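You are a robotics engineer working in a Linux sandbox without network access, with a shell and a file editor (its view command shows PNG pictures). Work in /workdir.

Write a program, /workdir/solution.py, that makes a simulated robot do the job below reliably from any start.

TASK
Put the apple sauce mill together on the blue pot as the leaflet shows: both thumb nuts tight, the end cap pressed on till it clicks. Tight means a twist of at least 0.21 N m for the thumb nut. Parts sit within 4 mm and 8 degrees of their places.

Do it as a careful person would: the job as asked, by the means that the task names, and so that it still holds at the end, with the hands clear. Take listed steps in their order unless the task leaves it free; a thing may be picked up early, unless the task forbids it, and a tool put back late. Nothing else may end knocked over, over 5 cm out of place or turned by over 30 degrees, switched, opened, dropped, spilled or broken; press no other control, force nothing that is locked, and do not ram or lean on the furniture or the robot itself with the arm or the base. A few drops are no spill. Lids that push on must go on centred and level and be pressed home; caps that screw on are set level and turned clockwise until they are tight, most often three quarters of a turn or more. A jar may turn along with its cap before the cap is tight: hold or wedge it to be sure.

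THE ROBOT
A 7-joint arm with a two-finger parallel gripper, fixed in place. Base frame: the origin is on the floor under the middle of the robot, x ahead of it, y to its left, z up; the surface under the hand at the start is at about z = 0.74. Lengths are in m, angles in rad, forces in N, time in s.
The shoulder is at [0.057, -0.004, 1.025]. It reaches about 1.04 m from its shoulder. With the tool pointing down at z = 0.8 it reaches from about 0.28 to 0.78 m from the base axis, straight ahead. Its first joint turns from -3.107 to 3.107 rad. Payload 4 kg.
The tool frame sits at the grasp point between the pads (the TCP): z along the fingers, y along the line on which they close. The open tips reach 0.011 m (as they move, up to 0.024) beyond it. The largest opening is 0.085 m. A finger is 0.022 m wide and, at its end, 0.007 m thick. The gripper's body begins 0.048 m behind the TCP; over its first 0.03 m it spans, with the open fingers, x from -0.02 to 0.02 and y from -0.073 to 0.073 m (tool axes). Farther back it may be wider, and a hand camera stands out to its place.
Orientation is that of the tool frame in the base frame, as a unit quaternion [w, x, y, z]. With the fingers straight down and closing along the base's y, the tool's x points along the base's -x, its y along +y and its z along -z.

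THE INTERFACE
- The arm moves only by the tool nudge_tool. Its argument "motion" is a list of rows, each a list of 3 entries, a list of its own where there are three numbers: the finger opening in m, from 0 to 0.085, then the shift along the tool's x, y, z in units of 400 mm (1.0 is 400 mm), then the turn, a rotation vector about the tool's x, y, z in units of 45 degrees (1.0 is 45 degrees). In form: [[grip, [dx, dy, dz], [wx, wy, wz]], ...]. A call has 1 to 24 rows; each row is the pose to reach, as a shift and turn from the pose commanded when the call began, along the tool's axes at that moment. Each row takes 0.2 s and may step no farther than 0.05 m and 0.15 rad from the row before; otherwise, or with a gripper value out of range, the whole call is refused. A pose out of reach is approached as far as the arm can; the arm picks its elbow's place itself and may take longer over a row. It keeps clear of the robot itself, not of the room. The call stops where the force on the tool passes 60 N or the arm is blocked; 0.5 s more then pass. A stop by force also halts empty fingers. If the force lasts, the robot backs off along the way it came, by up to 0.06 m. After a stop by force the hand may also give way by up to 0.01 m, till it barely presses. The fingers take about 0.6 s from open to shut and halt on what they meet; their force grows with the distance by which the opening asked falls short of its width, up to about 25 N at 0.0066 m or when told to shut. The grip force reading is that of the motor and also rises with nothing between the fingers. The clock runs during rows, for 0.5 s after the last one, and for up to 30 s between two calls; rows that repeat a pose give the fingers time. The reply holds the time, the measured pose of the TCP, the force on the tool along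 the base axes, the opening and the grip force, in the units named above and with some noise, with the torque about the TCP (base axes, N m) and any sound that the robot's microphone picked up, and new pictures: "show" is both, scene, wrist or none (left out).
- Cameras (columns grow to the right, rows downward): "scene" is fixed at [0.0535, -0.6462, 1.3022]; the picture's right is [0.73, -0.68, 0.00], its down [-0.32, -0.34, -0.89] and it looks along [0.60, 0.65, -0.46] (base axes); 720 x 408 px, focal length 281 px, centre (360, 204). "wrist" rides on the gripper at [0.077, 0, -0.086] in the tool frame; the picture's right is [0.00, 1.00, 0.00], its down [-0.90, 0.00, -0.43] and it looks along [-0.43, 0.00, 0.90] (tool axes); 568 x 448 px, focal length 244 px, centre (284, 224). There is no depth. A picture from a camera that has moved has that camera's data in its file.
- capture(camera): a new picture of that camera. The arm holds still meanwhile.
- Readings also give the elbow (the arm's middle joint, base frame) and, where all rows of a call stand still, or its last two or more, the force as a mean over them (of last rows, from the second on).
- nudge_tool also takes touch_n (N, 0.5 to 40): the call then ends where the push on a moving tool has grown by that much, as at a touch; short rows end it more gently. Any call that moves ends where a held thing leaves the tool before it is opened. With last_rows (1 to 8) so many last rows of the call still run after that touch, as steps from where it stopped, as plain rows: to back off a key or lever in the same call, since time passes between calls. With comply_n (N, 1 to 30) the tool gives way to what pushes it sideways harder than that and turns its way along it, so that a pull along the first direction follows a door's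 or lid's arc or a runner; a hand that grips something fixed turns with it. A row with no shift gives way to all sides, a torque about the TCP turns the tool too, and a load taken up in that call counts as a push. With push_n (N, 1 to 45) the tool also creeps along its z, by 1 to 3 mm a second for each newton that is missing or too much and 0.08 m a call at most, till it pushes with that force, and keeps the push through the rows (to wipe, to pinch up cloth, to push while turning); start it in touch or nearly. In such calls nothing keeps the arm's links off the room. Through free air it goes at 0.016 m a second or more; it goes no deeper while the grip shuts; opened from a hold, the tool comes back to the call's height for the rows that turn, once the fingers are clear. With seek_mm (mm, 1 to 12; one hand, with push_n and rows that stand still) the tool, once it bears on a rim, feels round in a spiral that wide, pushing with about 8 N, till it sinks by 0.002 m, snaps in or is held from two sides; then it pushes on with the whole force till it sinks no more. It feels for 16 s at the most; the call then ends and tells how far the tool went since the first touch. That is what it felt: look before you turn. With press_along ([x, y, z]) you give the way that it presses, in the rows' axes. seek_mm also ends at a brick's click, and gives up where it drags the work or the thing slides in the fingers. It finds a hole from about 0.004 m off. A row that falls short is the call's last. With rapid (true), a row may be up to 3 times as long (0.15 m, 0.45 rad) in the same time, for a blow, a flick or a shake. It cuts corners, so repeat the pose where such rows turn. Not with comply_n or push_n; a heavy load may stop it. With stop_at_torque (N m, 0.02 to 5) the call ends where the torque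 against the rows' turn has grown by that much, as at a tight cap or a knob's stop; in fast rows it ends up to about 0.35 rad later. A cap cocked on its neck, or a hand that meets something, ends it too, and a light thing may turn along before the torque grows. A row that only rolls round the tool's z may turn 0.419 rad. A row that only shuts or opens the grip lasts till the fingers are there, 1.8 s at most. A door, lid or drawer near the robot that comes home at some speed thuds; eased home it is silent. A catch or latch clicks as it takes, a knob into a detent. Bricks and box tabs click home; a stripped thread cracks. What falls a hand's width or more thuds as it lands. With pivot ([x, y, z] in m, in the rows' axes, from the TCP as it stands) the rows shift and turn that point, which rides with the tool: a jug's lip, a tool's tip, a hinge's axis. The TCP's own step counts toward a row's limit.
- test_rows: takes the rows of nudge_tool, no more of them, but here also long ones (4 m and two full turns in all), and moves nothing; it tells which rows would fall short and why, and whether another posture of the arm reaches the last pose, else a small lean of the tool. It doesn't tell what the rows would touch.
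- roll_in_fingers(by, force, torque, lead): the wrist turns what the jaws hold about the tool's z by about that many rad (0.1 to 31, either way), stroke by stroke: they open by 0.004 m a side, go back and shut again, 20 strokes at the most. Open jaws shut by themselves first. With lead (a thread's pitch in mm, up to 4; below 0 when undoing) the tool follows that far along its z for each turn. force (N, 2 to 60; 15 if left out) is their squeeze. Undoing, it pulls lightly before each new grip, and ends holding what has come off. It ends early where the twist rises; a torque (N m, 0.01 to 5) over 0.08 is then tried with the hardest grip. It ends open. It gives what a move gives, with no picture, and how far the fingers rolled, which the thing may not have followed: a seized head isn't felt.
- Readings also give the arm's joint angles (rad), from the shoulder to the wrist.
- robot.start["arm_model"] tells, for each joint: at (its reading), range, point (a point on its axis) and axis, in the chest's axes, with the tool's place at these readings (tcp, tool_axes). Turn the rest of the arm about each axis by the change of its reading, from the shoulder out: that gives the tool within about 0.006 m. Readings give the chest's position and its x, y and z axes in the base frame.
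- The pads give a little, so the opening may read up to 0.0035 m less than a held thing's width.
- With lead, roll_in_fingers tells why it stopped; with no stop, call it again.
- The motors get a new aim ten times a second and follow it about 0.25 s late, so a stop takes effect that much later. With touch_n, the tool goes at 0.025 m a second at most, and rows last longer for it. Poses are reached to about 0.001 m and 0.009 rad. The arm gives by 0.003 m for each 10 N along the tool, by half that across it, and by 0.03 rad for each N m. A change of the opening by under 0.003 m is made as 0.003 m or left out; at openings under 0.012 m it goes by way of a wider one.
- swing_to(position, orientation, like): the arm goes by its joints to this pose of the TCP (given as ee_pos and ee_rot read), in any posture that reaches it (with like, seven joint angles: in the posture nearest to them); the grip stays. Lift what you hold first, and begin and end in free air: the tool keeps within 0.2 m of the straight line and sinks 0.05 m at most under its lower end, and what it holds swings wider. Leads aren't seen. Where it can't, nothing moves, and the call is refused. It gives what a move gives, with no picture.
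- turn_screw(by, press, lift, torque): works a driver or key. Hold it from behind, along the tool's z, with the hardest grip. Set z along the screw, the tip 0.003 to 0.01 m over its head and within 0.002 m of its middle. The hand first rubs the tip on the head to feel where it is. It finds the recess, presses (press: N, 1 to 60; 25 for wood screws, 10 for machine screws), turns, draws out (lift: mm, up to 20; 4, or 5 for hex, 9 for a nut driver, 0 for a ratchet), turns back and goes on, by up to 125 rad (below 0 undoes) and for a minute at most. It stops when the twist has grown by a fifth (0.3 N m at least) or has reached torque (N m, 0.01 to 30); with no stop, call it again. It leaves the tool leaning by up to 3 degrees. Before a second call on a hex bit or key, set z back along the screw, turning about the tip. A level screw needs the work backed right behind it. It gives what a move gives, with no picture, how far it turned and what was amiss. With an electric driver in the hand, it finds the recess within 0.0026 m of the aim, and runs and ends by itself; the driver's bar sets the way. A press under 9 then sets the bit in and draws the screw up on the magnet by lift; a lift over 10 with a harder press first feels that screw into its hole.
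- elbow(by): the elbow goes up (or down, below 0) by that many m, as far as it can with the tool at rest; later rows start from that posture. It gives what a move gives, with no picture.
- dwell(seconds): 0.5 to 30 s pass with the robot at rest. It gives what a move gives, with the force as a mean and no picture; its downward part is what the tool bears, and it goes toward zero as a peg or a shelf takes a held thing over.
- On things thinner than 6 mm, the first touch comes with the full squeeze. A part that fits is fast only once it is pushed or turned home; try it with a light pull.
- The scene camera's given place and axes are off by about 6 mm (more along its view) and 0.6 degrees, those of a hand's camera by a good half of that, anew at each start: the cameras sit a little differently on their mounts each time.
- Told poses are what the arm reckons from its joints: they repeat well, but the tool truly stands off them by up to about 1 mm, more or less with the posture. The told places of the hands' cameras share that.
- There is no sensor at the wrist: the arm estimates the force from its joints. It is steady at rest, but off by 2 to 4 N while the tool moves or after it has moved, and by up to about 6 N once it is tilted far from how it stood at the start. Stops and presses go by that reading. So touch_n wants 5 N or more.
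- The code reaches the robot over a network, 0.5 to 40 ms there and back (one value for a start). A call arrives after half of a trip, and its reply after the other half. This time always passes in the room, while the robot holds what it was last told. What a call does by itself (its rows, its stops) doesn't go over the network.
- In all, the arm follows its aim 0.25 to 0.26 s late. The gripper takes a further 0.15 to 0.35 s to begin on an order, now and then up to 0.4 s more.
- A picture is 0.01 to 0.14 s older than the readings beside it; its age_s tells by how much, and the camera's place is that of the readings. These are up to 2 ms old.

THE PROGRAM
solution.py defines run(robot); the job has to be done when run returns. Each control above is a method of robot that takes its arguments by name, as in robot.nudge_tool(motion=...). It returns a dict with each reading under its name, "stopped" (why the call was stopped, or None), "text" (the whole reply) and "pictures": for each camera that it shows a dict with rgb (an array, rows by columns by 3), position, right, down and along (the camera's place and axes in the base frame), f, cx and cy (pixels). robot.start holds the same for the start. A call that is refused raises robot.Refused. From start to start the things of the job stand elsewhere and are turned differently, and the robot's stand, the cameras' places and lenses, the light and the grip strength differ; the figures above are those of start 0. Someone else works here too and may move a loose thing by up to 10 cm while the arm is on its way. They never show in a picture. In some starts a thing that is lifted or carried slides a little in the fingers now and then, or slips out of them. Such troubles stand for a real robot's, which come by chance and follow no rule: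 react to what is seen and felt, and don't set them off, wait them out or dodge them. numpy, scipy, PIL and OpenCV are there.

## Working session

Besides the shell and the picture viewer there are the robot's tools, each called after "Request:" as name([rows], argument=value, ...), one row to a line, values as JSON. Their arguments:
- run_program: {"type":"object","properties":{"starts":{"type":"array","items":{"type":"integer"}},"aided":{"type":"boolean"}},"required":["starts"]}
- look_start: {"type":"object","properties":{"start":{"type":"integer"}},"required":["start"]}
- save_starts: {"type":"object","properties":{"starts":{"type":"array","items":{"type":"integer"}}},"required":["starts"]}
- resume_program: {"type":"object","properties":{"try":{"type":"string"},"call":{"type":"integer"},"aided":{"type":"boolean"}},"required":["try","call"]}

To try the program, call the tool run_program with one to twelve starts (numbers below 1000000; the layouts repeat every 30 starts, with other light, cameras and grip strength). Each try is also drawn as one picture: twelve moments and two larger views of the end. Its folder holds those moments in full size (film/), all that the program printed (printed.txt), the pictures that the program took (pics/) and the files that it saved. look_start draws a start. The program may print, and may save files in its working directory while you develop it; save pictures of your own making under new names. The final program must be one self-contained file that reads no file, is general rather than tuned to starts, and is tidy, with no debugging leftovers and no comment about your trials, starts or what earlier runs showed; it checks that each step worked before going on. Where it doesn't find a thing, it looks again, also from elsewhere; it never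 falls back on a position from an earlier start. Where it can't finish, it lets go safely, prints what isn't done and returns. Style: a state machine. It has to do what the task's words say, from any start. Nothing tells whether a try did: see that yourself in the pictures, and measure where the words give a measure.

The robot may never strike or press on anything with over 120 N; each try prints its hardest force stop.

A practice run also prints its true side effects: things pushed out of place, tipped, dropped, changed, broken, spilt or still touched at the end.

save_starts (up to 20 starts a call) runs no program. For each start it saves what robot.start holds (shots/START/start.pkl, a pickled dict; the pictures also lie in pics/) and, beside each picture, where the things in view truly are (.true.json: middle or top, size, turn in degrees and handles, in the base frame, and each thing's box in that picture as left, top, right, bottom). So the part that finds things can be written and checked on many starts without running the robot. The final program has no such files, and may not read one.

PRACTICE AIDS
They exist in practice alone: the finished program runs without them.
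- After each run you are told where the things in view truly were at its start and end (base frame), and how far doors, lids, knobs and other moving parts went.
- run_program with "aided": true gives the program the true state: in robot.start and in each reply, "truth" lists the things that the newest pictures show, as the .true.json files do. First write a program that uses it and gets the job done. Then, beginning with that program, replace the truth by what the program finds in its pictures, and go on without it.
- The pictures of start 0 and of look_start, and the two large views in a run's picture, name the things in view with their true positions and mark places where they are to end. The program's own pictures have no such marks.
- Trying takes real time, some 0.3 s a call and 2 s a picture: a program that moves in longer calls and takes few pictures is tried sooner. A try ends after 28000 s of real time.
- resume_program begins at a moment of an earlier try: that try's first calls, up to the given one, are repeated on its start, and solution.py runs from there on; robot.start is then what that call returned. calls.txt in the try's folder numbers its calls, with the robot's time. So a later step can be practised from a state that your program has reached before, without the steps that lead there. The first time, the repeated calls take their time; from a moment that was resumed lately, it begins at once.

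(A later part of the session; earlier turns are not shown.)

```bash
cd /workdir && cat src/10_geometry.py src/20_models.py src/30_vision.py
```

```text
import numpy as np
import cv2
from scipy.spatial.transform import Rotation

MM = 0.001
TABLE = 0.74
UP = np.array([0.0, 0.0, 1.0])


# ---------------------------------------------------------------- poses (4 x 4 matrices)

def pose(at=(0, 0, 0), turn=(0, 0, 0)):
    """A pose from a position and a rotation vector."""
    T = np.eye(4)
    T[:3, :3] = cv2.Rodrigues(np.array(turn, float))[0]
    T[:3, 3] = at
    return T


def shift(x=0.0, y=0.0, z=0.0):
    return pose((x, y, z))


def rot_x(a):
    return pose(turn=(a, 0, 0))


def rot_y(a):
    return pose(turn=(0, a, 0))


def rot_z(a):
    return pose(turn=(0, 0, a))


def inv(T):
    out = np.eye(4)
    out[:3, :3] = T[:3, :3].T
    out[:3, 3] = -T[:3, :3].T @ T[:3, 3]
    return out


def apply(T, points):
    return np.asarray(points) @ T[:3, :3].T + T[:3, 3]


def moved(T, by=(0, 0, 0), turn=(0, 0, 0)):
    """T shifted, and turned about its own origin, in the axes of the frame it is given in."""
    out = pose(turn=turn) @ T
    out[:3, 3] = T[:3, 3] + by
    return out


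def turn_between(A, B):
    """The rotation vector from A to B, in A's axes."""
    return Rotation.from_matrix(A[:3, :3].T @ B[:3, :3]).as_rotvec()


def distance(A, B):
    return float(np.linalg.norm(A[:3, 3] - B[:3, 3]))


def yaw_of(T):
    return float(np.arctan2(T[1, 0], T[0, 0]))


def lean_of(T):
    return float(np.arccos(np.clip(T[2, 2], -1, 1)))


def wrap(a, period=2 * np.pi):
    return (a + period / 2) % period - period / 2


def unit(v):
    return v / np.maximum(np.linalg.norm(v, axis=-1, keepdims=True), 1e-12)


# ---------------------------------------------------------------- shapes

class Shape:
    """A surface as triangles, and as short pieces of edge with the normals of the faces beside them."""

    FIELDS = ("point", "tangent", "length", "left", "right", "sharp", "weight", "triangles")

    def __init__(self, **arrays):
        self.__dict__.update(arrays)

    def __add__(self, other):
        return Shape(**{k: np.concatenate([getattr(self, k), getattr(other, k)]) for k in self.FIELDS})

    def placed(self, T):
        R = T[:3, :3].T
        return Shape(**dict(self.__dict__, point=apply(T, self.point), triangles=apply(T, self.triangles),
                            tangent=self.tangent @ R, left=self.left @ R, right=self.right @ R))

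    def twice(self):
        """The shape together with its copy half a turn round."""
        return self + self.placed(rot_z(np.pi))

    def outline(self, eye):
        """Indices of the pieces that show as edges from a point, the shape's own cover left aside."""
        to_eye = eye - self.point
        a = np.einsum("ij,ij->i", self.left, to_eye) > 0
        b = np.einsum("ij,ij->i", self.right, to_eye) > 0
        return np.flatnonzero(np.where(self.sharp, a | b, a != b) & (self.weight > 0))


def pieces(count):
    return max(1, int(np.ceil(count)))


def make_shape(edges, quads, spacing):
    """edges: (from, to, normal, normal, sharp, weight); quads: four corners each; all in mm."""
    rows = []
    for a, b, left, right, sharp, weight in edges:
        length = np.linalg.norm(b - a)
        n = pieces(length / spacing)
        rows += [(MM * (a + (b - a) * (i + 0.5) / n), (b - a) / length, MM * length / n, left, right, sharp, weight)
                 for i in range(n)]
    quads = MM * np.array(quads, float)
    columns = [np.array(c) for c in zip(*rows)] + [np.concatenate([quads[:, :3], quads[:, [0, 2, 3]]])]
    return Shape(**dict(zip(Shape.FIELDS, columns)))


def lathe(profile, sides=32, spacing=2.0):
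    """A turned shape. profile: (radius, height[, weight of that rim]) in mm, outward along the foot, then up."""
    def ring(r, z, angles):
        return np.c_[r * np.cos(angles), r * np.sin(angles), np.full(len(angles), z)]

    angles = np.arange(sides + 1) * 2 * np.pi / sides
    rings = [ring(p[0] / np.cos(np.pi / sides), p[1], angles) for p in profile]
    normals = [unit(ring(b[1] - a[1], a[0] - b[0], angles + np.pi / sides)) for a, b in zip(profile, profile[1:])]
    edges, quads = [], []
    for i, p in enumerate(profile):
        below, above = normals[max(i - 1, 0)], normals[min(i, len(normals) - 1)]
        sharp = below is above or below[0] @ above[0] < 0.8
        for k in range(sides):
            if p[0] > 0:
                edges.append((rings[i][k], rings[i][k + 1], below[k], above[k], sharp, p[2] if len(p) > 2 else 1))
            if i < len(normals):
                quads.append([rings[i][k], rings[i][k + 1], rings[i + 1][k + 1], rings[i + 1][k]])
                if abs(above[0, 2]) < 0.95:
                    edges.append((rings[i][k], rings[i + 1][k], above[k], above[(k - 1) % sides], False, 1))
    return make_shape(edges, quads, spacing)


def block(x, y, z, foot=1.0, spacing=2.0):
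    """A box between two limits on each axis, in mm; foot is the weight of its lower edges."""
    low, high = ([np.array([x[i], y[j], h], float) for i, j in ((0, 0), (1, 0), (1, 1), (0, 1))] for h in z)
    sides = [np.array(n, float) for n in ((0, -1, 0), (1, 0, 0), (0, 1, 0), (-1, 0, 0))]
    edges, quads = [], [low[::-1], high]
    for k in range(4):
        m = (k + 1) % 4
        edges += [(high[k], high[m], UP, sides[k], True, 1), (low[k], low[m], -UP, sides[k], True, foot),
                  (low[k], high[k], sides[k], sides[k - 1], True, foot)]
        quads.append([low[k], low[m], high[m], high[k]])
    return make_shape(edges, quads, spacing)


def sheet(corners, spacing=2.0):
    """A thin plate with the given corners in mm."""
    c = np.array(corners, float)
    edges = [(a, b, UP, -UP, True, 1) for a, b in zip(c, np.roll(c, -1, axis=0))]
    return make_shape(edges, [[c[0], a, b, b] for a, b in zip(c[1:], c[2:])], spacing)


def bore(radius, z, x=0.0, weight=1.0):
    """The mouth of a hole in an upper face."""
    return lathe([(radius + 0.01, z, 0), (radius, z, weight)], sides=24).placed(shift(MM * x))


def covered(points, triangles):
    """Which points a triangle hides from the origin."""
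    a, b, c = triangles[:, 0], triangles[:, 1], triangles[:, 2]
    normal = np.cross(b - a, c - a)
    side = np.einsum("ij,ij->i", normal, a)
    keep = np.abs(side) > 1e-13
    a, b, c, normal, side = a[keep], b[keep], c[keep], normal[keep], side[keep]
    sign = np.sign(side)[:, None]
    near = (points * (1 - 1.2 * MM / np.linalg.norm(points, axis=1, keepdims=True))).astype(np.float32)
    hit = near @ (normal / side[:, None]).T.astype(np.float32) > 1
    for u, v in ((a, b), (b, c), (c, a)):
        hit &= near @ (np.cross(u, v) * sign).T.astype(np.float32) > 0
    return hit.any(axis=1)


# ---------------------------------------------------------------- the hand

CAMERA = pose((0.0762, 0.0, -0.0858)) @ rot_y(-0.4443) @ rot_z(np.pi / 2)


def tip_of(opening):
    """How far the finger tips reach beyond the TCP at an opening."""
    return np.interp(opening, (0, 0.02, 0.04, 0.06, 0.085), (0.0242, 0.0238, 0.0218, 0.0183, 0.011))


def corners_of(x, y, z):
    return np.array([(i, j, k) for i in x for j in y for k in z])


def hand_hulls(opening):
    """Corner points of convex bodies that hold the fingers and the palm, in the tool's frame."""
    half, tip = opening / 2, tip_of(opening)
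    pad = corners_of((-0.011, 0.011), (half, half + 0.0075), (tip, tip - 0.038))
    back = corners_of((-0.008, 0.008), (half + 0.003, half + 0.015), (tip - 0.008, tip - 0.04))
    link = np.vstack([corners_of((-0.015, 0.015), (half, half + 0.031), (tip - 0.038, tip - 0.05)),
                      corners_of((-0.02, 0.02), (0.004 + half / 3, 0.075), (-0.07,))])
    palm = corners_of((-0.03, 0.03), (-0.04, 0.04), (-0.05, -0.07))
    return [h * (1, side, 1) for h in (pad, back, link) for side in (1, -1)] + [palm]


# ---------------------------------------------------------------- pictures

def rigid(position, x, y, z):
    u, _, vt = np.linalg.svd(np.stack([x, y, z], axis=1))
    T = np.eye(4)
    T[:3, :3], T[:3, 3] = u @ vt, position
    return T


def sample(image, uv, mode=cv2.INTER_LINEAR):
    """The image's values at an array of pixel positions; zero outside."""
    flat = uv.reshape(-1, 2).astype(np.float32)
    padded = np.zeros((-(-max(len(flat), 1) // 1024) * 1024, 2), np.float32)
    padded[:len(flat)] = flat
    out = cv2.remap(image, padded.reshape(-1, 1024, 2), None, mode)
    return out.reshape(len(padded), -1)[:len(flat)].reshape(uv.shape[:-1] + image.shape[2:])


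class View:
    """A picture of the hand's camera, with the pose it was taken from and its colour gradients."""

    def __init__(self, picture, opening, mount):
        self.rgb = picture["rgb"]
        self.f = picture["f"]
        self.centre = np.array([picture["cx"], picture["cy"]]) - 0.5
        self.told = rigid(*(picture[k] for k in ("position", "right", "down", "along")))
        self.opening = opening
        self.remount(mount)
        smooth = cv2.GaussianBlur(self.rgb.astype(np.float32), (0, 0), 0.7)
        level = cv2.GaussianBlur(smooth.mean(axis=2), (0, 0), 3)[..., None] + 25
        self.gx = cv2.Scharr(smooth, cv2.CV_32F, 1, 0, scale=1 / 32) / level
        self.gy = cv2.Scharr(smooth, cv2.CV_32F, 0, 1, scale=1 / 32) / level
        self.grain = float(np.median(np.linalg.norm(self.gx[:250], axis=2)))

    def remount(self, mount):
        """Takes on a correction of the camera's told place on the hand."""
        self.camera = self.told @ mount
        self.free = self.clear_of_hand(mount)

    def clear_of_hand(self, mount):
        mask = np.full(self.rgb.shape[:2], 255, np.uint8)
        for hull in hand_hulls(self.opening):
            corners = self.pixels(apply(inv(CAMERA @ mount), hull))
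            cv2.fillConvexPoly(mask, cv2.convexHull(np.round(corners).astype(np.int32)), 0)
        return cv2.erode(mask, np.ones((5, 5), np.uint8), borderValue=0)

    def pixels(self, points):
        """Pixel positions of points in the camera's frame."""
        return points[..., :2] / np.maximum(points[..., 2:], 0.005) * self.f + self.centre

    def project(self, points):
        return self.pixels(apply(inv(self.camera), points))

    def on_level(self, uv, z):
        """Where the rays through pixels meet a level plane."""
        rays = np.concatenate([(uv - self.centre) / self.f, np.ones(uv.shape[:-1] + (1,))], axis=-1)
        rays = rays @ self.camera[:3, :3].T
        return self.camera[:3, 3] + rays * (z - self.camera[2, 3]) / np.minimum(rays[..., 2:], -1e-3)

    def edges(self, shape, T, cover=None, masked=True):
        """The pieces of a shape at T (camera frame) that show: indices, pixels, normals and weights."""
        index = shape.outline(inv(T)[:3, 3])
        points = apply(T, shape.point[index])
        uv = self.pixels(points)
        seen = sample(self.free if masked else np.ones_like(self.free), uv, cv2.INTER_NEAREST) > 0
        triangles = apply(T, shape.triangles)
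        if cover is not None:
            triangles = np.concatenate([triangles, apply(inv(self.camera), cover)])
        seen[seen] = ~covered(points[seen], triangles)
        index, points, uv = index[seen], points[seen], uv[seen]
        along = self.pixels(points + shape.tangent[index] @ T[:3, :3].T * shape.length[index, None]) - uv
        weight = shape.weight[index] * np.minimum(np.linalg.norm(along, axis=1), 4) / 4
        return index, uv, unit(along[:, ::-1] * [1, -1]), weight

    def nearest_edges(self, uv, normal, reach):
        """For each pixel, how far along its normal the likeliest edge lies, and how clear it is (0 to 1)."""
        steps = np.arange(-np.ceil(4 * reach + 2), np.ceil(4 * reach + 2) + 1) / 2
        spots = uv[:, None] + steps[:, None] * normal[:, None]
        gx, gy = sample(self.gx, spots, cv2.INTER_CUBIC), sample(self.gy, spots, cv2.INTER_CUBIC)
        nx, ny = normal[:, None, :1], normal[:, None, 1:]
        across, along = np.linalg.norm(gx * nx + gy * ny, axis=2), np.linalg.norm(gx * ny - gy * nx, axis=2)
        before, here, after = across[:, :-2], across[:, 1:-1], across[:, 2:]
        clear = here ** 2 / (here ** 2 + 6 * along[:, 1:-1] ** 2 + (2 * self.grain + 0.008) ** 2)
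        clear *= (here > before) & (here >= after)
        offset = steps[1:-1] + 0.25 * (after - before) / np.maximum(2 * here - before - after, 1e-9)
        best = np.argmax(clear * here ** 0.3 * np.exp(-0.5 * (offset / reach) ** 2), axis=1)[:, None]
        clear = np.take_along_axis(clear, best, 1)[:, 0]
        return np.take_along_axis(offset, best, 1)[:, 0] * (clear > 0), clear


def adjust(sights, spread, reaches, start=None):
    """Finds the numbers x that lay the shapes' edges on those of the pictures.

    sights(x) lists (view, shape, pose in the camera's frame, options of View.edges); spread is how far each
    number may stray from 0. Gives x, the share of the edges that were met, and x's standard errors.
    """
    spread = np.asarray(spread, float)
    x = np.zeros(len(spread)) if start is None else start / spread
    share, normal_matrix = 0.0, np.eye(len(x))
    for reach in reaches:
        now = sights(x * spread)
        nudged = [sights((x + 0.01 * e) * spread) for e in np.eye(len(x))]
        rows = []
        for k, (view, shape, T, options) in enumerate(now):
            index, uv, normal, weight = view.edges(shape, T, **options)
            slopes = [((view.pixels(apply(s[k][2], s[k][1].point[index])) - uv) * normal).sum(1) / 0.01
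                      for s in nudged]
            rows.append(np.column_stack([weight, *view.nearest_edges(uv, normal, reach), *slopes]))
        rows = np.concatenate(rows)
        weight, offset, clear, J = rows[:, 0], rows[:, 1], rows[:, 2], rows[:, 3:]
        step = np.zeros(len(x))
        for _ in range(5):
            w = weight * clear / (1 + ((offset - J @ step) / (0.6 * reach)) ** 2) ** 2 / (0.3 + 0.4 * reach) ** 2
            normal_matrix = J.T @ (J * w[:, None]) + np.eye(len(x))
            step = np.linalg.solve(normal_matrix, J.T @ (w * offset) - x)
        x = x + step
        share = (weight * clear * np.exp(-0.5 * ((offset - J @ step) / 0.8) ** 2)).sum() / (weight.sum() + 3)
    return x * spread, float(share), np.sqrt(np.diag(np.linalg.inv(normal_matrix))) * spread
```

```bash
cd /workdir && cat dev/base.py dev/env.py dev/meas.py dev/c1.py dev/lay.py dev/tools.py dev/ex3.py; head -c 2500 tab.txt; cat shots/0/*wrist*.true.json | head -c 2500; ls shots/0 shots/0/pics
```

```text
import numpy as np, cv2, pickle
from scipy.spatial.transform import Rotation as Rot
def q2R(q): return Rot.from_quat([q[1],q[2],q[3],q[0]]).as_matrix()
def R2q(R):
    x,y,z,w=Rot.from_matrix(R).as_quat(); return [float(w),float(x),float(y),float(z)]
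def rv(v): return Rot.from_rotvec(np.asarray(v,float)).as_matrix()
DOWN=np.diag([-1.,1,-1])
def down(yaw=0,pitch=0):
    return rv([0,0,yaw])@rv([0,-pitch,0])@DOWN
class Arm:
    def __init__(s,robot):
        s.r=robot; s.take(robot.start); s.grip=0.085; s.cp=s.p.copy(); s.cR=s.R.copy(); s.n=0
    def take(s,o):
        s.o=o; s.p=np.array(o['ee_pos']); s.R=q2R(o['ee_rot']); s.f=np.array(o['ft_force']); s.w=o['grip_width']; return o
    def rows(s,poses,grip=None,**kw):
        if grip is not None: s.grip=grip
        m=[[float(s.grip),list(map(float,s.cR.T@(p-s.cp)/0.4)),list(map(float,Rot.from_matrix(s.cR.T@R).as_rotvec()/(np.pi/4)))] for p,R in poses]
        o=s.take(s.r.nudge_tool(motion=m,**kw))
        if o['stopped'] or kw.get('push_n') or kw.get('comply_n') or np.linalg.norm(s.p-poses[-1][0])>0.004:
            s.cp,s.cR=s.p.copy(),s.R.copy()
        else: s.cp,s.cR=np.array(poses[-1][0],float),poses[-1][1]
        if 'short' in o['text']: print(o['text'])
        return o
    def go(s,p=None,R=None,step=0.04,ang=0.12,hold=0,**kw):
        p=s.cp if p is None else np.array(p,float); R=s.cR if R is None else R
        p0,R0=s.cp.copy(),s.cR.copy()
        w=Rot.from_matrix(R0.T@R).as_rotvec()
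        n=int(max(1,np.ceil(np.linalg.norm(p-p0)/step),np.ceil(np.linalg.norm(w)/ang)))
        P=[(p0+(p-p0)*t,R0@rv(w*t)) for t in np.arange(1,n+1)/n]+[(p,R)]*hold
        for i in range(0,len(P),24):
            o=s.rows(P[i:i+24],**kw)
            if o['stopped']: print('stopped',o['stopped']); break
        return o
    def pic(s,cam='wrist',name=None):
        o=s.r.capture(camera=cam); pc=o['pictures'][cam]
        if name: pickle.dump((pc,s.p,s.R,o.get('truth')),open(name+'.pkl','wb'))
        return pc
SH=np.array([0.06,0,1.0247]);L1,L2,L3=0.4208,0.3143,0.3095
def Rz(a): return rv([0,0,a])
def Ry(a): return rv([0,a,0])
def tool(h,t=0.): return Rz(h)@Ry(-t)@np.diag([1.,-1,-1])
def wrap(a): return (a+np.pi)%(2*np.pi)-np.pi
def ik(p,R):
    w=np.asarray(p)-L3*R[:,2]-SH;d=np.linalg.norm(w)
    if d>0.73: return None
    q1=np.arctan2(w[1],w[0]);q4=np.arccos((d*d-L1*L1-L2*L2)/(2*L1*L2))
    q2=np.arctan2(np.hypot(w[0],w[1]),w[2])-np.arctan2(L2*np.sin(q4),L1+L2*np.cos(q4))
    M=(Rz(q1)@Ry(q2+q4)).T@R@np.diag([-1.,-1,1])
    q6=np.arccos(M[2,2]);q5=-np.arctan2(M[1,2],M[0,2]);q7=-np.arctan2(M[2,1],-M[2,0])
    return np.array([q1,q2,0,q4,q5,q6,q7])
def swing(a,p,R):
    o=a.take(a.r.swing_to(position=[float(x) for x in p],orientation=R2q(R),like=[float(x) for x in ik(p,R)]))
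    a.cp,a.cR=a.p.copy(),a.R.copy()
    return o
def polar(r,az,z): return np.array([0.06+r*np.cos(az),r*np.sin(az),z])
import sys,glob,pickle,json
sys.path.insert(0,'/workdir/dev')
from tools import *
for _f in sorted(glob.glob('/workdir/src/*.py')): exec(compile(open(_f).read(),_f,'exec'))
np.set_printoptions(precision=3,suppress=True,linewidth=170)
def overlay(view,items,c=None,half=None,N=420,gain=1.3,box=None):
    """items: (shape, world pose[, options]); zoomed crop around world point c"""
    if box is None:
        u=view.project(np.array(c,float));h=half*view.f/apply(inv(view.camera),c)[2]*1.1
    else: u,h=np.array(box[:2]),box[2]
    k=N/(2*h);A=np.array([[k,0,N/2-k*u[0]],[0,k,N/2-k*u[1]]])
    im=cv2.warpAffine(view.rgb[:,:,::-1].copy(),A,(N,N),flags=cv2.INTER_CUBIC)
    im=np.clip(255*(im/255.*gain)**.8,0,255).astype('u1')
    for it in items:
        i,uv,n,w=view.edges(it[0],inv(view.camera)@it[1],**(it[2] if len(it)>2 else {}))
        for p in uv@A[:,:2].T+A[:,2]: cv2.circle(im,(int(p[0]*16),int(p[1]*16)),14,(255,255,0),-1,cv2.LINE_AA,4)
    return im
exec(open('/workdir/dev/env.py').read())
_cnt={'rec':[],'i':0,'on':False}
def pieces(c):
    if not _cnt['on']: return max(1,int(np.ceil(c)))
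    i=_cnt['i'];_cnt['i']+=1
    if i>=len(_cnt['rec']): _cnt['rec'].append(max(1,int(np.ceil(c))))
    return _cnt['rec'][i]
def tw(x): return pose(x[:3],x[3:6])
def measure(views,fn,par,T0,spread=(.003,.003,.001,1e-6,1e-6,.05),reaches=(4,3,2,1.5,1,.7,.7),mount=None,opt={}):
    """par: name -> (value, spread). mount: fit as well when given"""
    names=list(par);v0=np.array([par[k][0] for k in names],float);_cnt.update(rec=[],on=True);cache={}
    def shp(d):
        k=tuple(d)
        if k not in cache: _cnt['i']=0;cache[k]=fn(**dict(zip(names,v0+d)))
        return cache[k]
    nm=6 if mount is not None else 0
    def S(x):
        T=moved(T0,x[:3],x[3:6]);s=shp(x[6+nm:])
        return [(v,s,inv(v.told@mount@tw(x[6:12]) if nm else v.camera)@T,opt) for v in views]
    x,sh,sd=adjust(S,list(spread)+[.003]*(nm//2)+[.006]*(nm//2)+[par[k][1] for k in names],reaches)
    T=moved(T0,x[:3],x[3:6]);s=shp(x[6+nm:]);_cnt['on']=False
    print('share %.2f'%sh,'at',T[:3,3]*1e3,'yaw %.2f lean %.2f'%(np.degrees(yaw_of(T)),np.degrees(lean_of(T))),' '.join(f'{k}={a:.2f}({b:.2f})' for k,a,b in zip(names,v0+x[6+nm:],sd[6+nm:])))
    if nm:
        M=mount@tw(x[6:12]);print('  mount',M[:3,3]*1e3,turn_between(np.eye(4),M)*1e3,sd[6:12]*1e3)
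        for v in views: v.remount(M)
        return s,T,M
    return s,T
def load(pat,M,op=0.085): return [View(pickle.load(open(f,'rb'))[0],op,M) for f in sorted(glob.glob('/workdir/runs/'+pat+'.pkl'))]
def near(vs,c,d):
    return [v for v in vs if np.linalg.norm(v.camera[:3,3]-c)<d and sample(v.free,v.project(np.array([c])),0)[0]>0]
def bar(L=119,W=12,H=10,hx=104,r1=4,r0=5.5):
    return block((-L,L),(-W,W),(0,H),foot=0.3)+bore(r0,H)+bore(r1,H,hx).twice()
exec(open('dev/meas.py').read())
from lay import layout
B=bar(119,12,10,104,3.6,5.5)
def loadv(pat,M,usetool=False):
    out=[]
    for f in sorted(glob.glob('/workdir/runs/'+pat+'.pkl')):
        pc,p,R,_=pickle.load(open(f,'rb'));v=View(pc,0.085,M)
        if usetool:
            T=np.eye(4);T[:3,:3]=R;T[:3,3]=p;v.told=T@CAMERA;v.remount(M)
        out.append(v)
    return out
Ms={}
for st in (0,5,8,26):
    t=[t for t in layout(st) if t['name']=='bridge bar'][0];T0=pose(t['centre'][:2]+[.74],(0,0,np.radians(t['yaw'])))
    print('=====',st,t['centre'],t['yaw'])
    for pat,ut in(('roll*',0),('[rt]*',1),('[rt]*',0)):
        vs=loadv(f'009_start{st}/{pat}',np.eye(4),ut)
        s,T,M=measure(vs,lambda W:bar(119,W,10,104,3.6,5.5),dict(W=(12,.3)),T0,mount=np.eye(4),reaches=(8,6,4,3,2,1.5,1,.7,.7))
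    Ms[st]=M
    out=[]
    for v in vs:
        x,sh,sd=adjust(lambda x:[(v,s,inv(v.camera)@moved(T,[x[0],x[1],0],[0,0,x[2]]),{})],[.003,.003,.02],(2,1,.7))
        out.append(x*1e3)
    print(np.array(out).T.round(1))
pickle.dump(Ms,open('dev/Ms.pkl','wb'))
import json,pickle,numpy as np
def layout(s):
    T={}
    for c in('scene','wrist'):
        for t in json.load(open(f'/workdir/shots/{s}/pics/000_{c}.true.json'))['things']:
            T[(t['name'],tuple(t['centre']))]=t
    return list(T.values())
if __name__=='__main__':
  import cv2
  from tools import grid
  ims=[]
  col={'mill pot':(255,100,0),'mill hopper':(128,128,128),'sieve disc':(0,0,0),'mill rotor':(255,0,255),'spacer sleeve':(0,160,0),'bridge bar':(0,0,255),'mill crank':(0,120,200),'thumb nut':(40,40,40),'end cap':(0,200,255)}
  for s in range(30):
    im=np.full((190,340,3),255,'u1');k=250
    px=lambda p:(int(170-p[1]*k),int(255-p[0]*k))
    cv2.circle(im,px((0.06,0)),int(0.72*k),(200,200,200),1)
    r={}
    for t in layout(s):
        c=np.array(t['centre'][:2]);a=np.radians(t['yaw']);ex=np.array([np.cos(a),np.sin(a)]);ey=np.array([-ex[1],ex[0]]);n=t['name']
        P=[px(c+ex*i*t['size'][0]/2+ey*j*(t['size'][1] if n not in('mill pot','mill hopper') else .024)/2) for i,j in((1,1),(1,-1),(-1,-1),(-1,1))]
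        if n!='sieve disc':cv2.polylines(im,[np.array(P)],True,col.get(n,(150,200,150)),1,cv2.LINE_AA)
        if n in('mill pot','mill hopper','sieve disc'): cv2.circle(im,px(c),int(t['size'][1]/2*k),col[n],1,cv2.LINE_AA)
        r[n]=max(r.get(n,0),np.hypot(c[0]-.06,c[1]))
        if n=='mill pot': r['stud']=max(np.linalg.norm(c+i*.104*ex-[.06,0]) for i in(1,-1))
    cv2.putText(im,str(s),(3,185),0,.6,(0,0,0),1);im[0]=0;im[:,0]=0
    ims.append(im);print(s,' '.join(f'{k.split()[-1]} {v:.2f}' for k,v in r.items() if v>0.69))
  cv2.imwrite('/workdir/pics/lay.png',grid(ims,5))
import pickle,cv2,numpy as np,json,glob
def proj(pc,P):
    d=np.asarray(P,float)-np.array(pc['position']);z=d@np.array(pc['along'])
    return np.stack([d@np.array(pc['right'])/z*pc['f']+pc['cx'],d@np.array(pc['down'])/z*pc['f']+pc['cy']],-1)
def virt(pc,c,half,N=420,gain=1.3):
    """virtual camera looking at c, z up; the plane through c facing the camera, half-width 'half'"""
    c=np.array(c,float);v=c-pc['position'];v/=np.linalg.norm(v)
    r=np.array(pc['right'])*-1; r=r-v*(r@v); r/=np.linalg.norm(r); d=np.cross(v,r)
    g=np.linspace(-half,half,N);U,V=np.meshgrid(g,g)
    uv=proj(pc,c+U[...,None]*r+V[...,None]*d).astype('f4')
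    return np.clip(cv2.remap(pc['rgb'][:,:,::-1].copy(),uv[...,0],uv[...,1],cv2.INTER_CUBIC)*gain,0,255).astype('u1')
def grid(ims,n):
    h=max(i.shape[0] for i in ims);w=max(i.shape[1] for i in ims)
    ims=[np.pad(i,((0,h-i.shape[0]),(0,w-i.shape[1]),(0,0))) for i in ims]
    while len(ims)%n: ims.append(np.zeros_like(ims[0]))
    return np.vstack([np.hstack(ims[i:i+n]) for i in range(0,len(ims),n)])
def loadpic(x):
    j=json.load(open(x[:-3]+'json'));j={k:(np.array(v) if isinstance(v,list) else v) for k,v in j.items()};j['rgb']=cv2.imread(x)[:,:,::-1].copy();return j
def topview(pc,x0,x1,y0,y1,S,z=0.74):
    X,Y=np.meshgrid(np.arange(x1,x0,-S),np.arange(y1,y0,-S),indexing='ij')
    P=np.stack([X,Y,np.full(X.shape,z)],-1);uv=proj(pc,P).astype('f4')
    uv[(P-pc['position'])@pc['along']<0.02]=-99
    return cv2.remap(pc['rgb'][:,:,::-1].copy(),uv[...,0],uv[...,1],cv2.INTER_LINEAR)
def run(robot):
    a=Arm(robot)
    T={t['name']:t for t in robot.start['truth']}
    c=np.array(T['bridge bar']['centre']);az=np.arctan2(c[1],c[0]-.06)
    p=np.array([c[0],c[1],0.87])
    swing(a,p+[0,0,.12],tool(az-2.5,0));a.go(p,tool(az-2.5,0),hold=2)
    for i,h in enumerate((-2.5,-1.5,-.5,.5,1.5,2.5)):
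        a.go(p,tool(az+h,0),hold=2); a.pic(name=f'roll{i}')
    a.go(p,tool(az+1,0))
    for i,d in enumerate(([.05,0,0],[0,.06,0],[-.06,0,0],[0,-.06,0],[0,0,.08],[0,0,-.07])):
        a.go(p+d,tool(az,0),hold=2); a.pic(name=f'tr{i}')
    for i,(h,t) in enumerate(((0,.45),(0,-.4),(1.5,.45),(1.5,-.4))):
        R=tool(az+h,t);a.go(c-R[:,2]*.13,R,hold=2); a.pic(name=f'ti{i}')
    a.go([0.5,-0.05,0.9],tool(0,0.3))
    for i,g in enumerate((0.085,0.06,0.04,0.02,0.0)):
        a.go(grip=g,hold=5);a.pic(name=f'f{i}');print(a.w,end=' ')
== 0 [0.4578, 0.0361, 1.0284] [-0.001, 0.0, 1.0, 0.0] [-0.0, -0.0001, 1.0247] [ 0.0535 -0.6462  1.3022] 281.2 244.1 (448, 568, 3)
    bridge bar [0.461, 0.048, 0.745] [0.238, 0.024, 0.01] 173.0 0 [0.74, 0.75] []
    end cap [0.708, -0.21, 0.748] [0.021, 0.021, 0.016] -94.0 0 [0.74, 0.756] []
    mill crank [0.768, -0.014, 0.761] [0.087, 0.024, 0.042] -168.0 0 [0.74, 0.782] []
    mill hopper [0.753, 0.446, 0.773] [0.238, 0.174, 0.066] 169.0 0 [0.74, 0.806] []
    mill pot [0.744, 0.126, 0.813] [0.238, 0.156, 0.147] 5.0 0 [0.74, 0.887] []
    mill rotor [0.557, -0.052, 0.787] [0.094, 0.048, 0.095] -170.0 0 [0.74, 0.835] []
    rotor rest [0.765, -0.105, 0.756] [0.07, 0.07, 0.032] -90.0 0 [0.74, 0.772] []
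    sieve disc [0.523, -0.247, 0.75] [0.102, 0.102, 0.02] 115.0 0 [0.74, 0.76] []
    spacer sleeve [0.642, 0.282, 0.755] [0.022, 0.021, 0.03] 8.0 0 [0.74, 0.77] []
    thumb nut [0.437, 0.259, 0.749] [0.028, 0.028, 0.018] -161.0 0 [0.74, 0.758] []
    thumb nut [0.568, 0.442, 0.749] [0.028, 0.028, 0.018] -31.0 0 [0.74, 0.758] []
== 1 [0.4752, 0.2345, 1.0128] [0.0, -0.001, 1.0, 0.0] [-0.0001, 0.0, 1.0248] [ 0.2235 -0.4968  1.3015] 326.2 244.1 (448, 568, 3)
    bridge bar [0.58, 0.1, 0.745] [0.238, 0.024, 0.01] -90.0 0 [0.74, 0.75] []
    end cap [0.629, -0.123, 0.748] [0.021, 0.021, 0.016] 96.0 0 [0.74, 0.756] []
    mill crank [0.645, -0.196, 0.761] [0.087, 0.024, 0.042] 80.0 0 [0.74, 0.782] []
    mill hopper [0.756, 0.415, 0.773] [0.238, 0.174, 0.066] -87.0 0 [0.74, 0.806] []
    mill pot [0.695, 0.096, 0.813] [0.238, 0.156, 0.147] -91.0 0 [0.74, 0.887] []
    mill rotor [0.83, -0.054, 0.787] [0.094, 0.048, 0.095] 72.0 0 [0.74, 0.835] []
    sieve disc [0.447, 0.018, 0.75] [0.102, 0.102, 0.02] 31.0 0 [0.74, 0.76] []
    spacer sleeve [0.509, 0.152, 0.755] [0.022, 0.021, 0.03] -125.0 0 [0.74, 0.77] []
    thumb nut [0.403, 0.166, 0.749] [0.028, 0.028, 0.018] 150.0 0 [0.74, 0.758] []
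    thumb nut [0.443, 0.353, 0.749] [0.028, 0.028, 0.018] 110.0 0 [0.74, 0.758] []
== 2 [0.4155, -0.1963, 1.0852] [0.0, -0.001, 1.0, 0.001] [-0.0001, 0.0004, 1.0247] [ 0.0513 -0.4952  1.3015] 297.2 244.1 (448, 568, 3)
    bridge bar [0.383, 0.11, 0.745] [0.238, 0.024, 0.01] 96.0 0 [0.74, 0.75] []
    end cap [0.456, -0.159, 0.748] [0.021, 0.021, 0.016] 41.0 0 [0.74, 0.756] []
    mill crank [0.666, -0.211, 0.761] [0.087, 0.024, 0.042] 36.0 0 [0.74, 0.782] []
    mill hopper [0.651, 0.424, 0.773] [0.238, 0.174, 0.066] -78.0 0 [0.74, 0.806] []
    mill pot [0.69, 0.099, 0.813] [shots/0:
pics
start.pkl

shots/0/pics:
000_scene.json
000_scene.png
000_scene.true.json
000_wrist.json
000_wrist.png
000_wrist.true.jsoncat: 'shots/0/*wrist*.true.json': No such file or directory
```

View /workdir/start0/pics/000_scene.png

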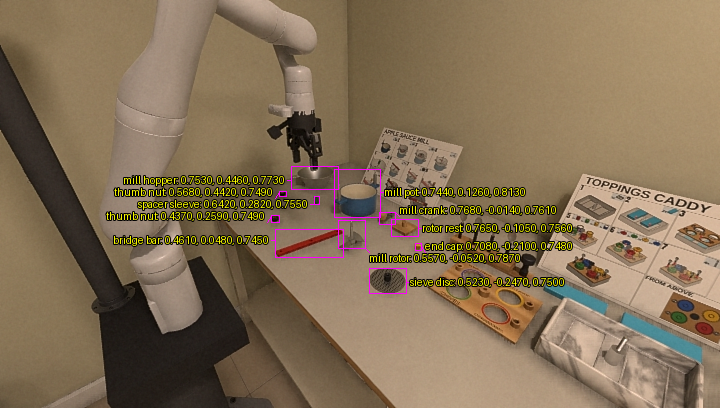

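View /workdir/start0/pics/000_wrist.png

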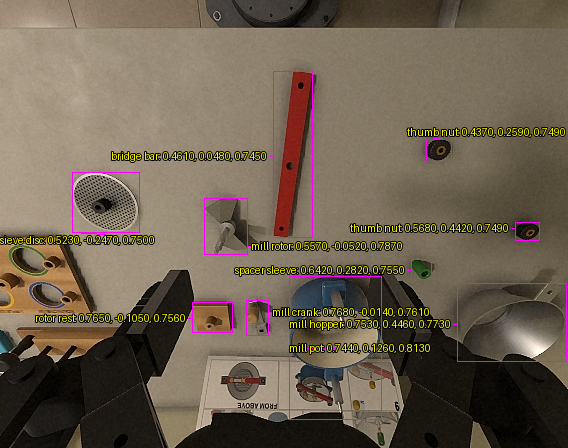

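View /workdir/pics/lay.png

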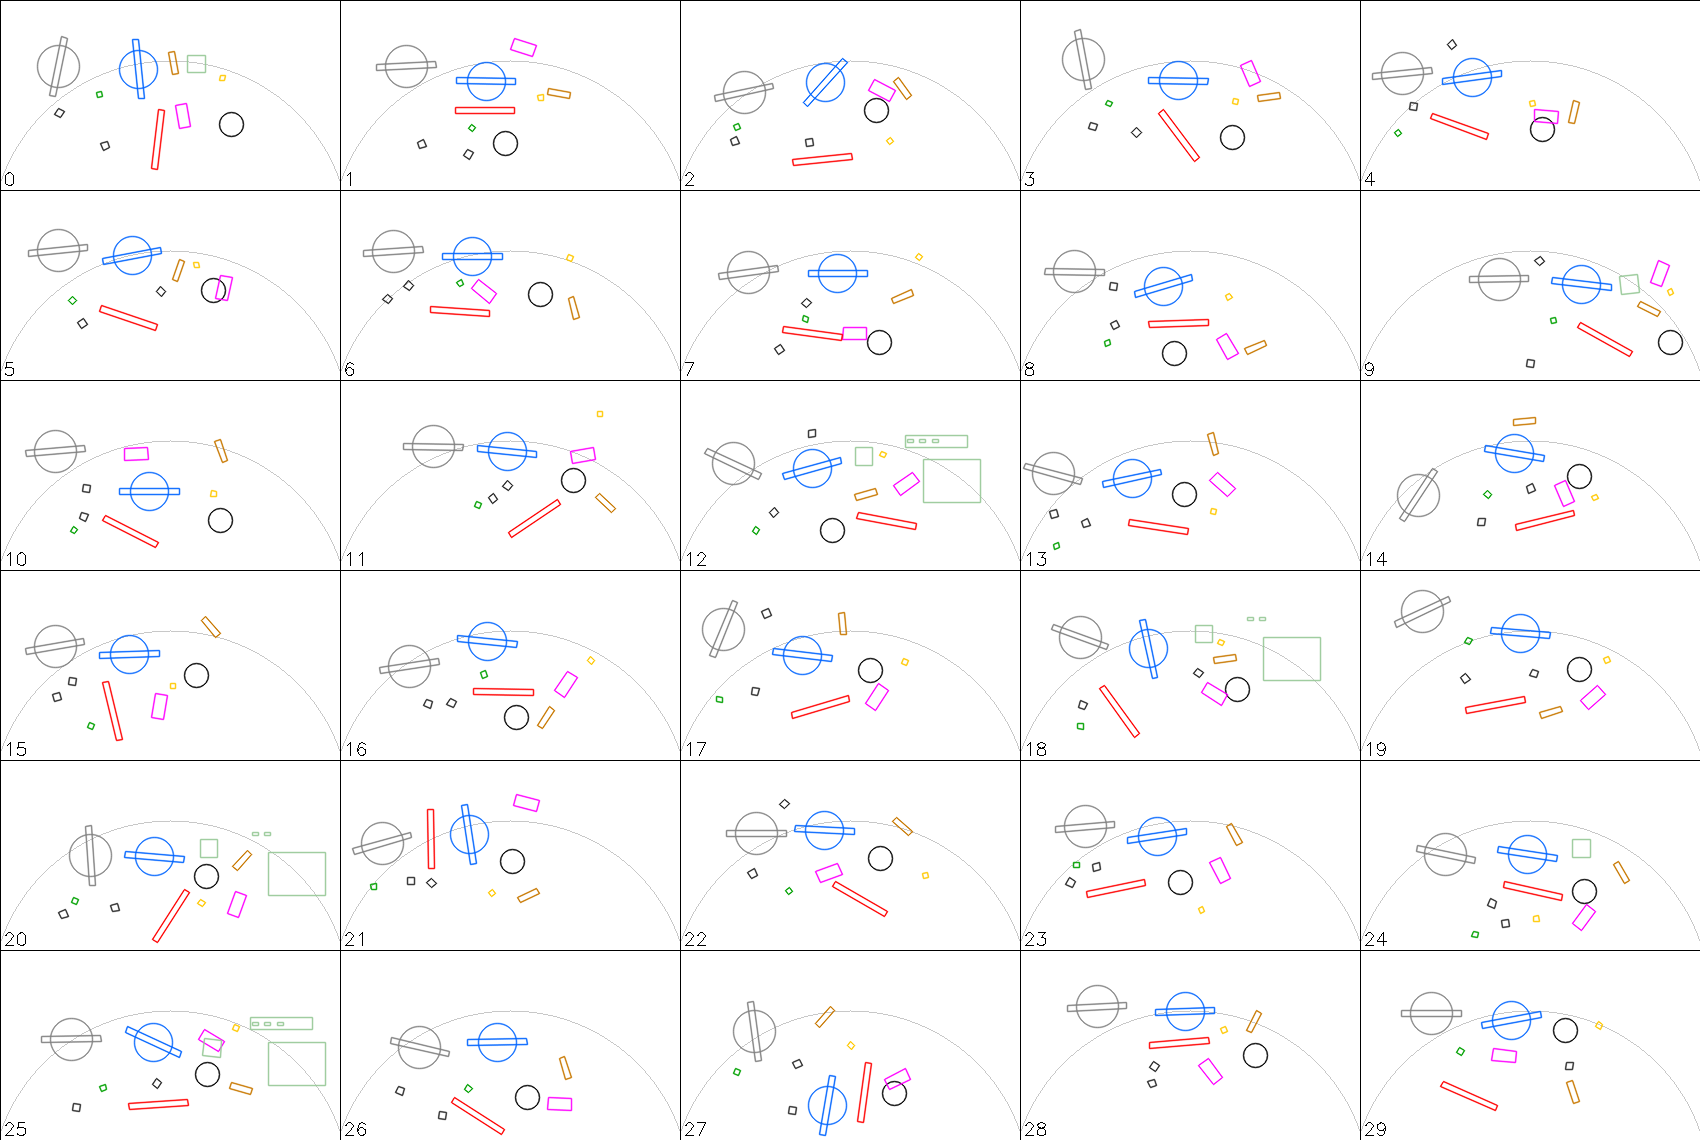

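```bash
cd /workdir && cat shots/0/pics/000_wrist.true.json | head -c 900; echo; ls pics; cat dev/m1.py dev/m2.py; cat runs/009_start0/calls.txt | head -8; ls runs/009_start0
```

```text
{"time_s": 0.0, "things": [{"name": "mill pot", "centre": [0.744, 0.126, 0.813], "size": [0.238, 0.156, 0.147], "yaw": 5.0, "tilt": 0, "foot_top_z": [0.74, 0.887], "box": [289, 276, 381, 419]}, {"name": "mill hopper", "centre": [0.753, 0.446, 0.773], "size": [0.238, 0.174, 0.066], "yaw": 169.0, "tilt": 0, "foot_top_z": [0.74, 0.806], "box": [457, 283, 566, 361]}, {"name": "sieve disc", "centre": [0.523, -0.247, 0.75], "size": [0.102, 0.102, 0.02], "yaw": 115.0, "tilt": 0, "foot_top_z": [0.74, 0.76], "box": [72, 172, 139, 232]}, {"name": "mill rotor", "centre": [0.557, -0.052, 0.787], "size": [0.094, 0.048, 0.095], "yaw": -170.0, "tilt": 0, "foot_top_z": [0.74, 0.835], "box": [204, 198, 247, 254]}, {"name": "spacer sleeve", "centre": [0.642, 0.282, 0.755], "size": [0.022, 0.021, 0.03], "yaw": 8.0, "tilt": 0, "foot_top_z": [0.74, 0.77], "box": [411, 259, 431, 279]}, {"name": "bridge bar", 
a.png
lay.png
leaf.png
p0.png
p1.png
p2.png
w0.png
w1.png
w2.png
w3.png
w4.png
exec(open('dev/meas.py').read())
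M=pickle.load(open('dev/Ms.pkl','rb'))[0]
A=load('007*/*',M)
def P(x,y,a=0): return pose((x,y,.74),(0,0,np.radians(a)))
ims=[]
def do(name,fn,par,T0,h,half,d=.3,n=3,**k):
    c=T0[:3,3]+[0,0,h];vs=near(A,c,d);print(name,len(vs),end=' ')
    s,T=measure(vs,fn,par,T0,**k)
    vs.sort(key=lambda v:np.linalg.norm(v.camera[:3,3]-c))
    ims.extend(overlay(v,[(s,T)],c,half) for v in vs[:n])
def pot(R,H,w,lw,lx,lz,lt,pr,pz,sr,sx,top):
    lug=block((R,lx),(-lw,lw),(lz-lt,lz),foot=.3)+lathe([(pr,lz),(pr,pz),(sr,pz),(sr,top-1,0),(sr-1,top),(0,top)]).placed(shift(sx*MM))
    return lathe([(R,0,.3),(R,H),(R-w,H),(R-w,8,0),(0,8)],64)+lug.twice()
do('pot',pot,dict(R=(78,1),H=(90,3),w=(4,1),lw=(16,2),lx=(119,.5),lz=(84,3),lt=(8,2),pr=(7,1),pz=(121,3),sr=(3,.5),sx=(104,.5),top=(147,.5)),P(.744,.126,5),.1,.1,d=.4,n=4,reaches=(8,6,4,3,2,1.5,1,.7,.7))
def hopper(R,H,w,ew,ex,hx,hr,r1,r2,z1,z2):
    ear=sheet([(np.sqrt(R*R-ew*ew),-ew,H),(ex,-ew,H),(ex,ew,H),(np.sqrt(R*R-ew*ew),ew,H)])+bore(hr,H,hx)
    return lathe([(r1+2,0,0),(R,H),(R-w,H),(r1,z1),(r1,z2),(r2,z2),(r2,0,0)],64)+ear.twice()
do('hopper',hopper,dict(R=(87,1),H=(66,.5),w=(2,1),ew=(13,2),ex=(119,.5),hx=(104,.5),hr=(4,1),r1=(53,2),r2=(45,2),z1=(8,2),z2=(2,1)),P(.753,.446,169),.04,.11,d=.4,n=4,reaches=(8,6,4,3,2,1.5,1,.7,.7))
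cv2.imwrite('pics/a.png',grid(ims,4))
exec(open('dev/m0.py').read())
r=(3,2,1.5,1,.7,.7)
def disc(R,t,r2,hr,H,c,b): return lathe([(R,0,.3),(R,t),(hr,t),(hr,H),(c,H),(b,H-1),(b,8,0),(0,8)],48)+bore(r2,t)
do('disc',disc,dict(R=(51,.3),t=(3,1),r2=(47,1),hr=(10,.5),H=(20,.3),c=(4.7,.5),b=(3.5,.5)),P(.523,-.247),.01,.055,d=.2,n=1,reaches=r)
def sleeve(R,H,c,b): return lathe([(R,0),(R,H),(c,H),(b,H-1),(b,0,0)])
do('sleeve',sleeve,dict(R=(10.5,.5),H=(30,.3),c=(6.5,.5),b=(5.5,.5)),P(.642,.282),.015,.022,d=.2,n=1,reaches=r)
def nut(R,H,z0,a,b): return lathe([(8,0,0),(8,z0,0),(R,z0),(R,H),(a,H),(b,H),(b,2,0)])+bore(a,H)
do('nut',nut,dict(R=(14,.5),H=(18,.3),z0=(4,2),a=(6.5,.5),b=(3.3,.5)),P(.437,.259),.009,.022,d=.2,n=1,reaches=r)
def cap(R,H,f): return lathe([(R,0),(R,H-f),(R-f*.134,H-f*.5),(R-f*.5,H-f*.134),(R-f,H),(0,H)])
do('cap',cap,dict(R=(10,.5),H=(16,.3),f=(2.5,1)),P(.708,-.21),.008,.018,d=.2,n=1,reaches=r)
def crank(h,H,s,aw,at,L,kx,kr,kH,f,k0):
    sq=sheet([(-s,-s,H),(s,-s,H),(s,s,H),(-s,s,H)])
    return block((-h,h),(-h,h),(0,H),foot=.3)+sq+block((h,L),(-aw,aw),(0,at),foot=.3)+lathe([(k0,at),(kr,at+12),(kr,kH-f),(kr-f*.134,kH-f*.5),(kr-f*.5,kH-f*.134),(kr-f,kH),(0,kH)]).placed(shift(kx*MM))
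do('crank',crank,dict(h=(11,1),H=(12,2),s=(4.5,.5),aw=(8,1),at=(6,2),L=(72,3),kx=(64,2),kr=(12,.5),kH=(42,.5),f=(5,1),k0=(7,1)),P(.768,-.014,-168)@shift(-.032),.015,.07,d=.25,n=2,reaches=(6,4)+r)
def rotor(cr,c0,c1,r,z1,s,z2,pr,H,ax,ay,az,bx,by,bz,cx,cy,cz,dx,dy,dz,ex,ey,ez):
    bl=sheet([(ax,ay,az),(bx,by,bz),(cx,cy,cz),(dx,dy,dz),(ex,ey,ez)])
    return lathe([(0,c0),(cr,c0),(cr,c1),(r,c1),(r,z1),(0,z1)])+block((-s,s),(-s,s),(z1,z2))+lathe([(pr,z2),(pr,H-1,0),(pr-1,H),(0,H)])+bl.twice()
do('rotor',rotor,dict(cr=(11,.5),c0=(17,3),c1=(27,3),r=(5,.3),z1=(70,3),s=(4,.3),z2=(83,3),pr=(3,.3),H=(95,.3),
  ax=(11,2),ay=(-5,3),az=(8,6),bx=(41,2),by=(-23,2),bz=(2,6),cx=(47,2),cy=(0,3),cz=(8,6),dx=(41,2),dy=(23,2),dz=(16,6),ex=(11,2),ey=(5,3),ez=(16,6)),P(.557,-.052,-170),.045,.06,d=.25,n=2,reaches=(8,6,4)+r)
cv2.imwrite('pics/a.png',grid(ims,4))
1 15.5 s swing_to
2 17.0 s nudge_tool
3 18.1 s nudge_tool
4 18.2 s capture
5 20.9 s nudge_tool
6 21.0 s capture
7 23.7 s nudge_tool
8 23.8 s capture
calls.txt
f0.pkl
f1.pkl
f2.pkl
f3.pkl
f4.pkl
film
film.png
pics
printed.txt
roll0.pkl
roll1.pkl
roll2.pkl
roll3.pkl
roll4.pkl
roll5.pkl
solution.py
ti0.pkl
ti1.pkl
ti2.pkl
ti3.pkl
tr0.pkl
tr1.pkl
tr2.pkl
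tr3.pkl
tr4.pkl
tr5.pkl
```

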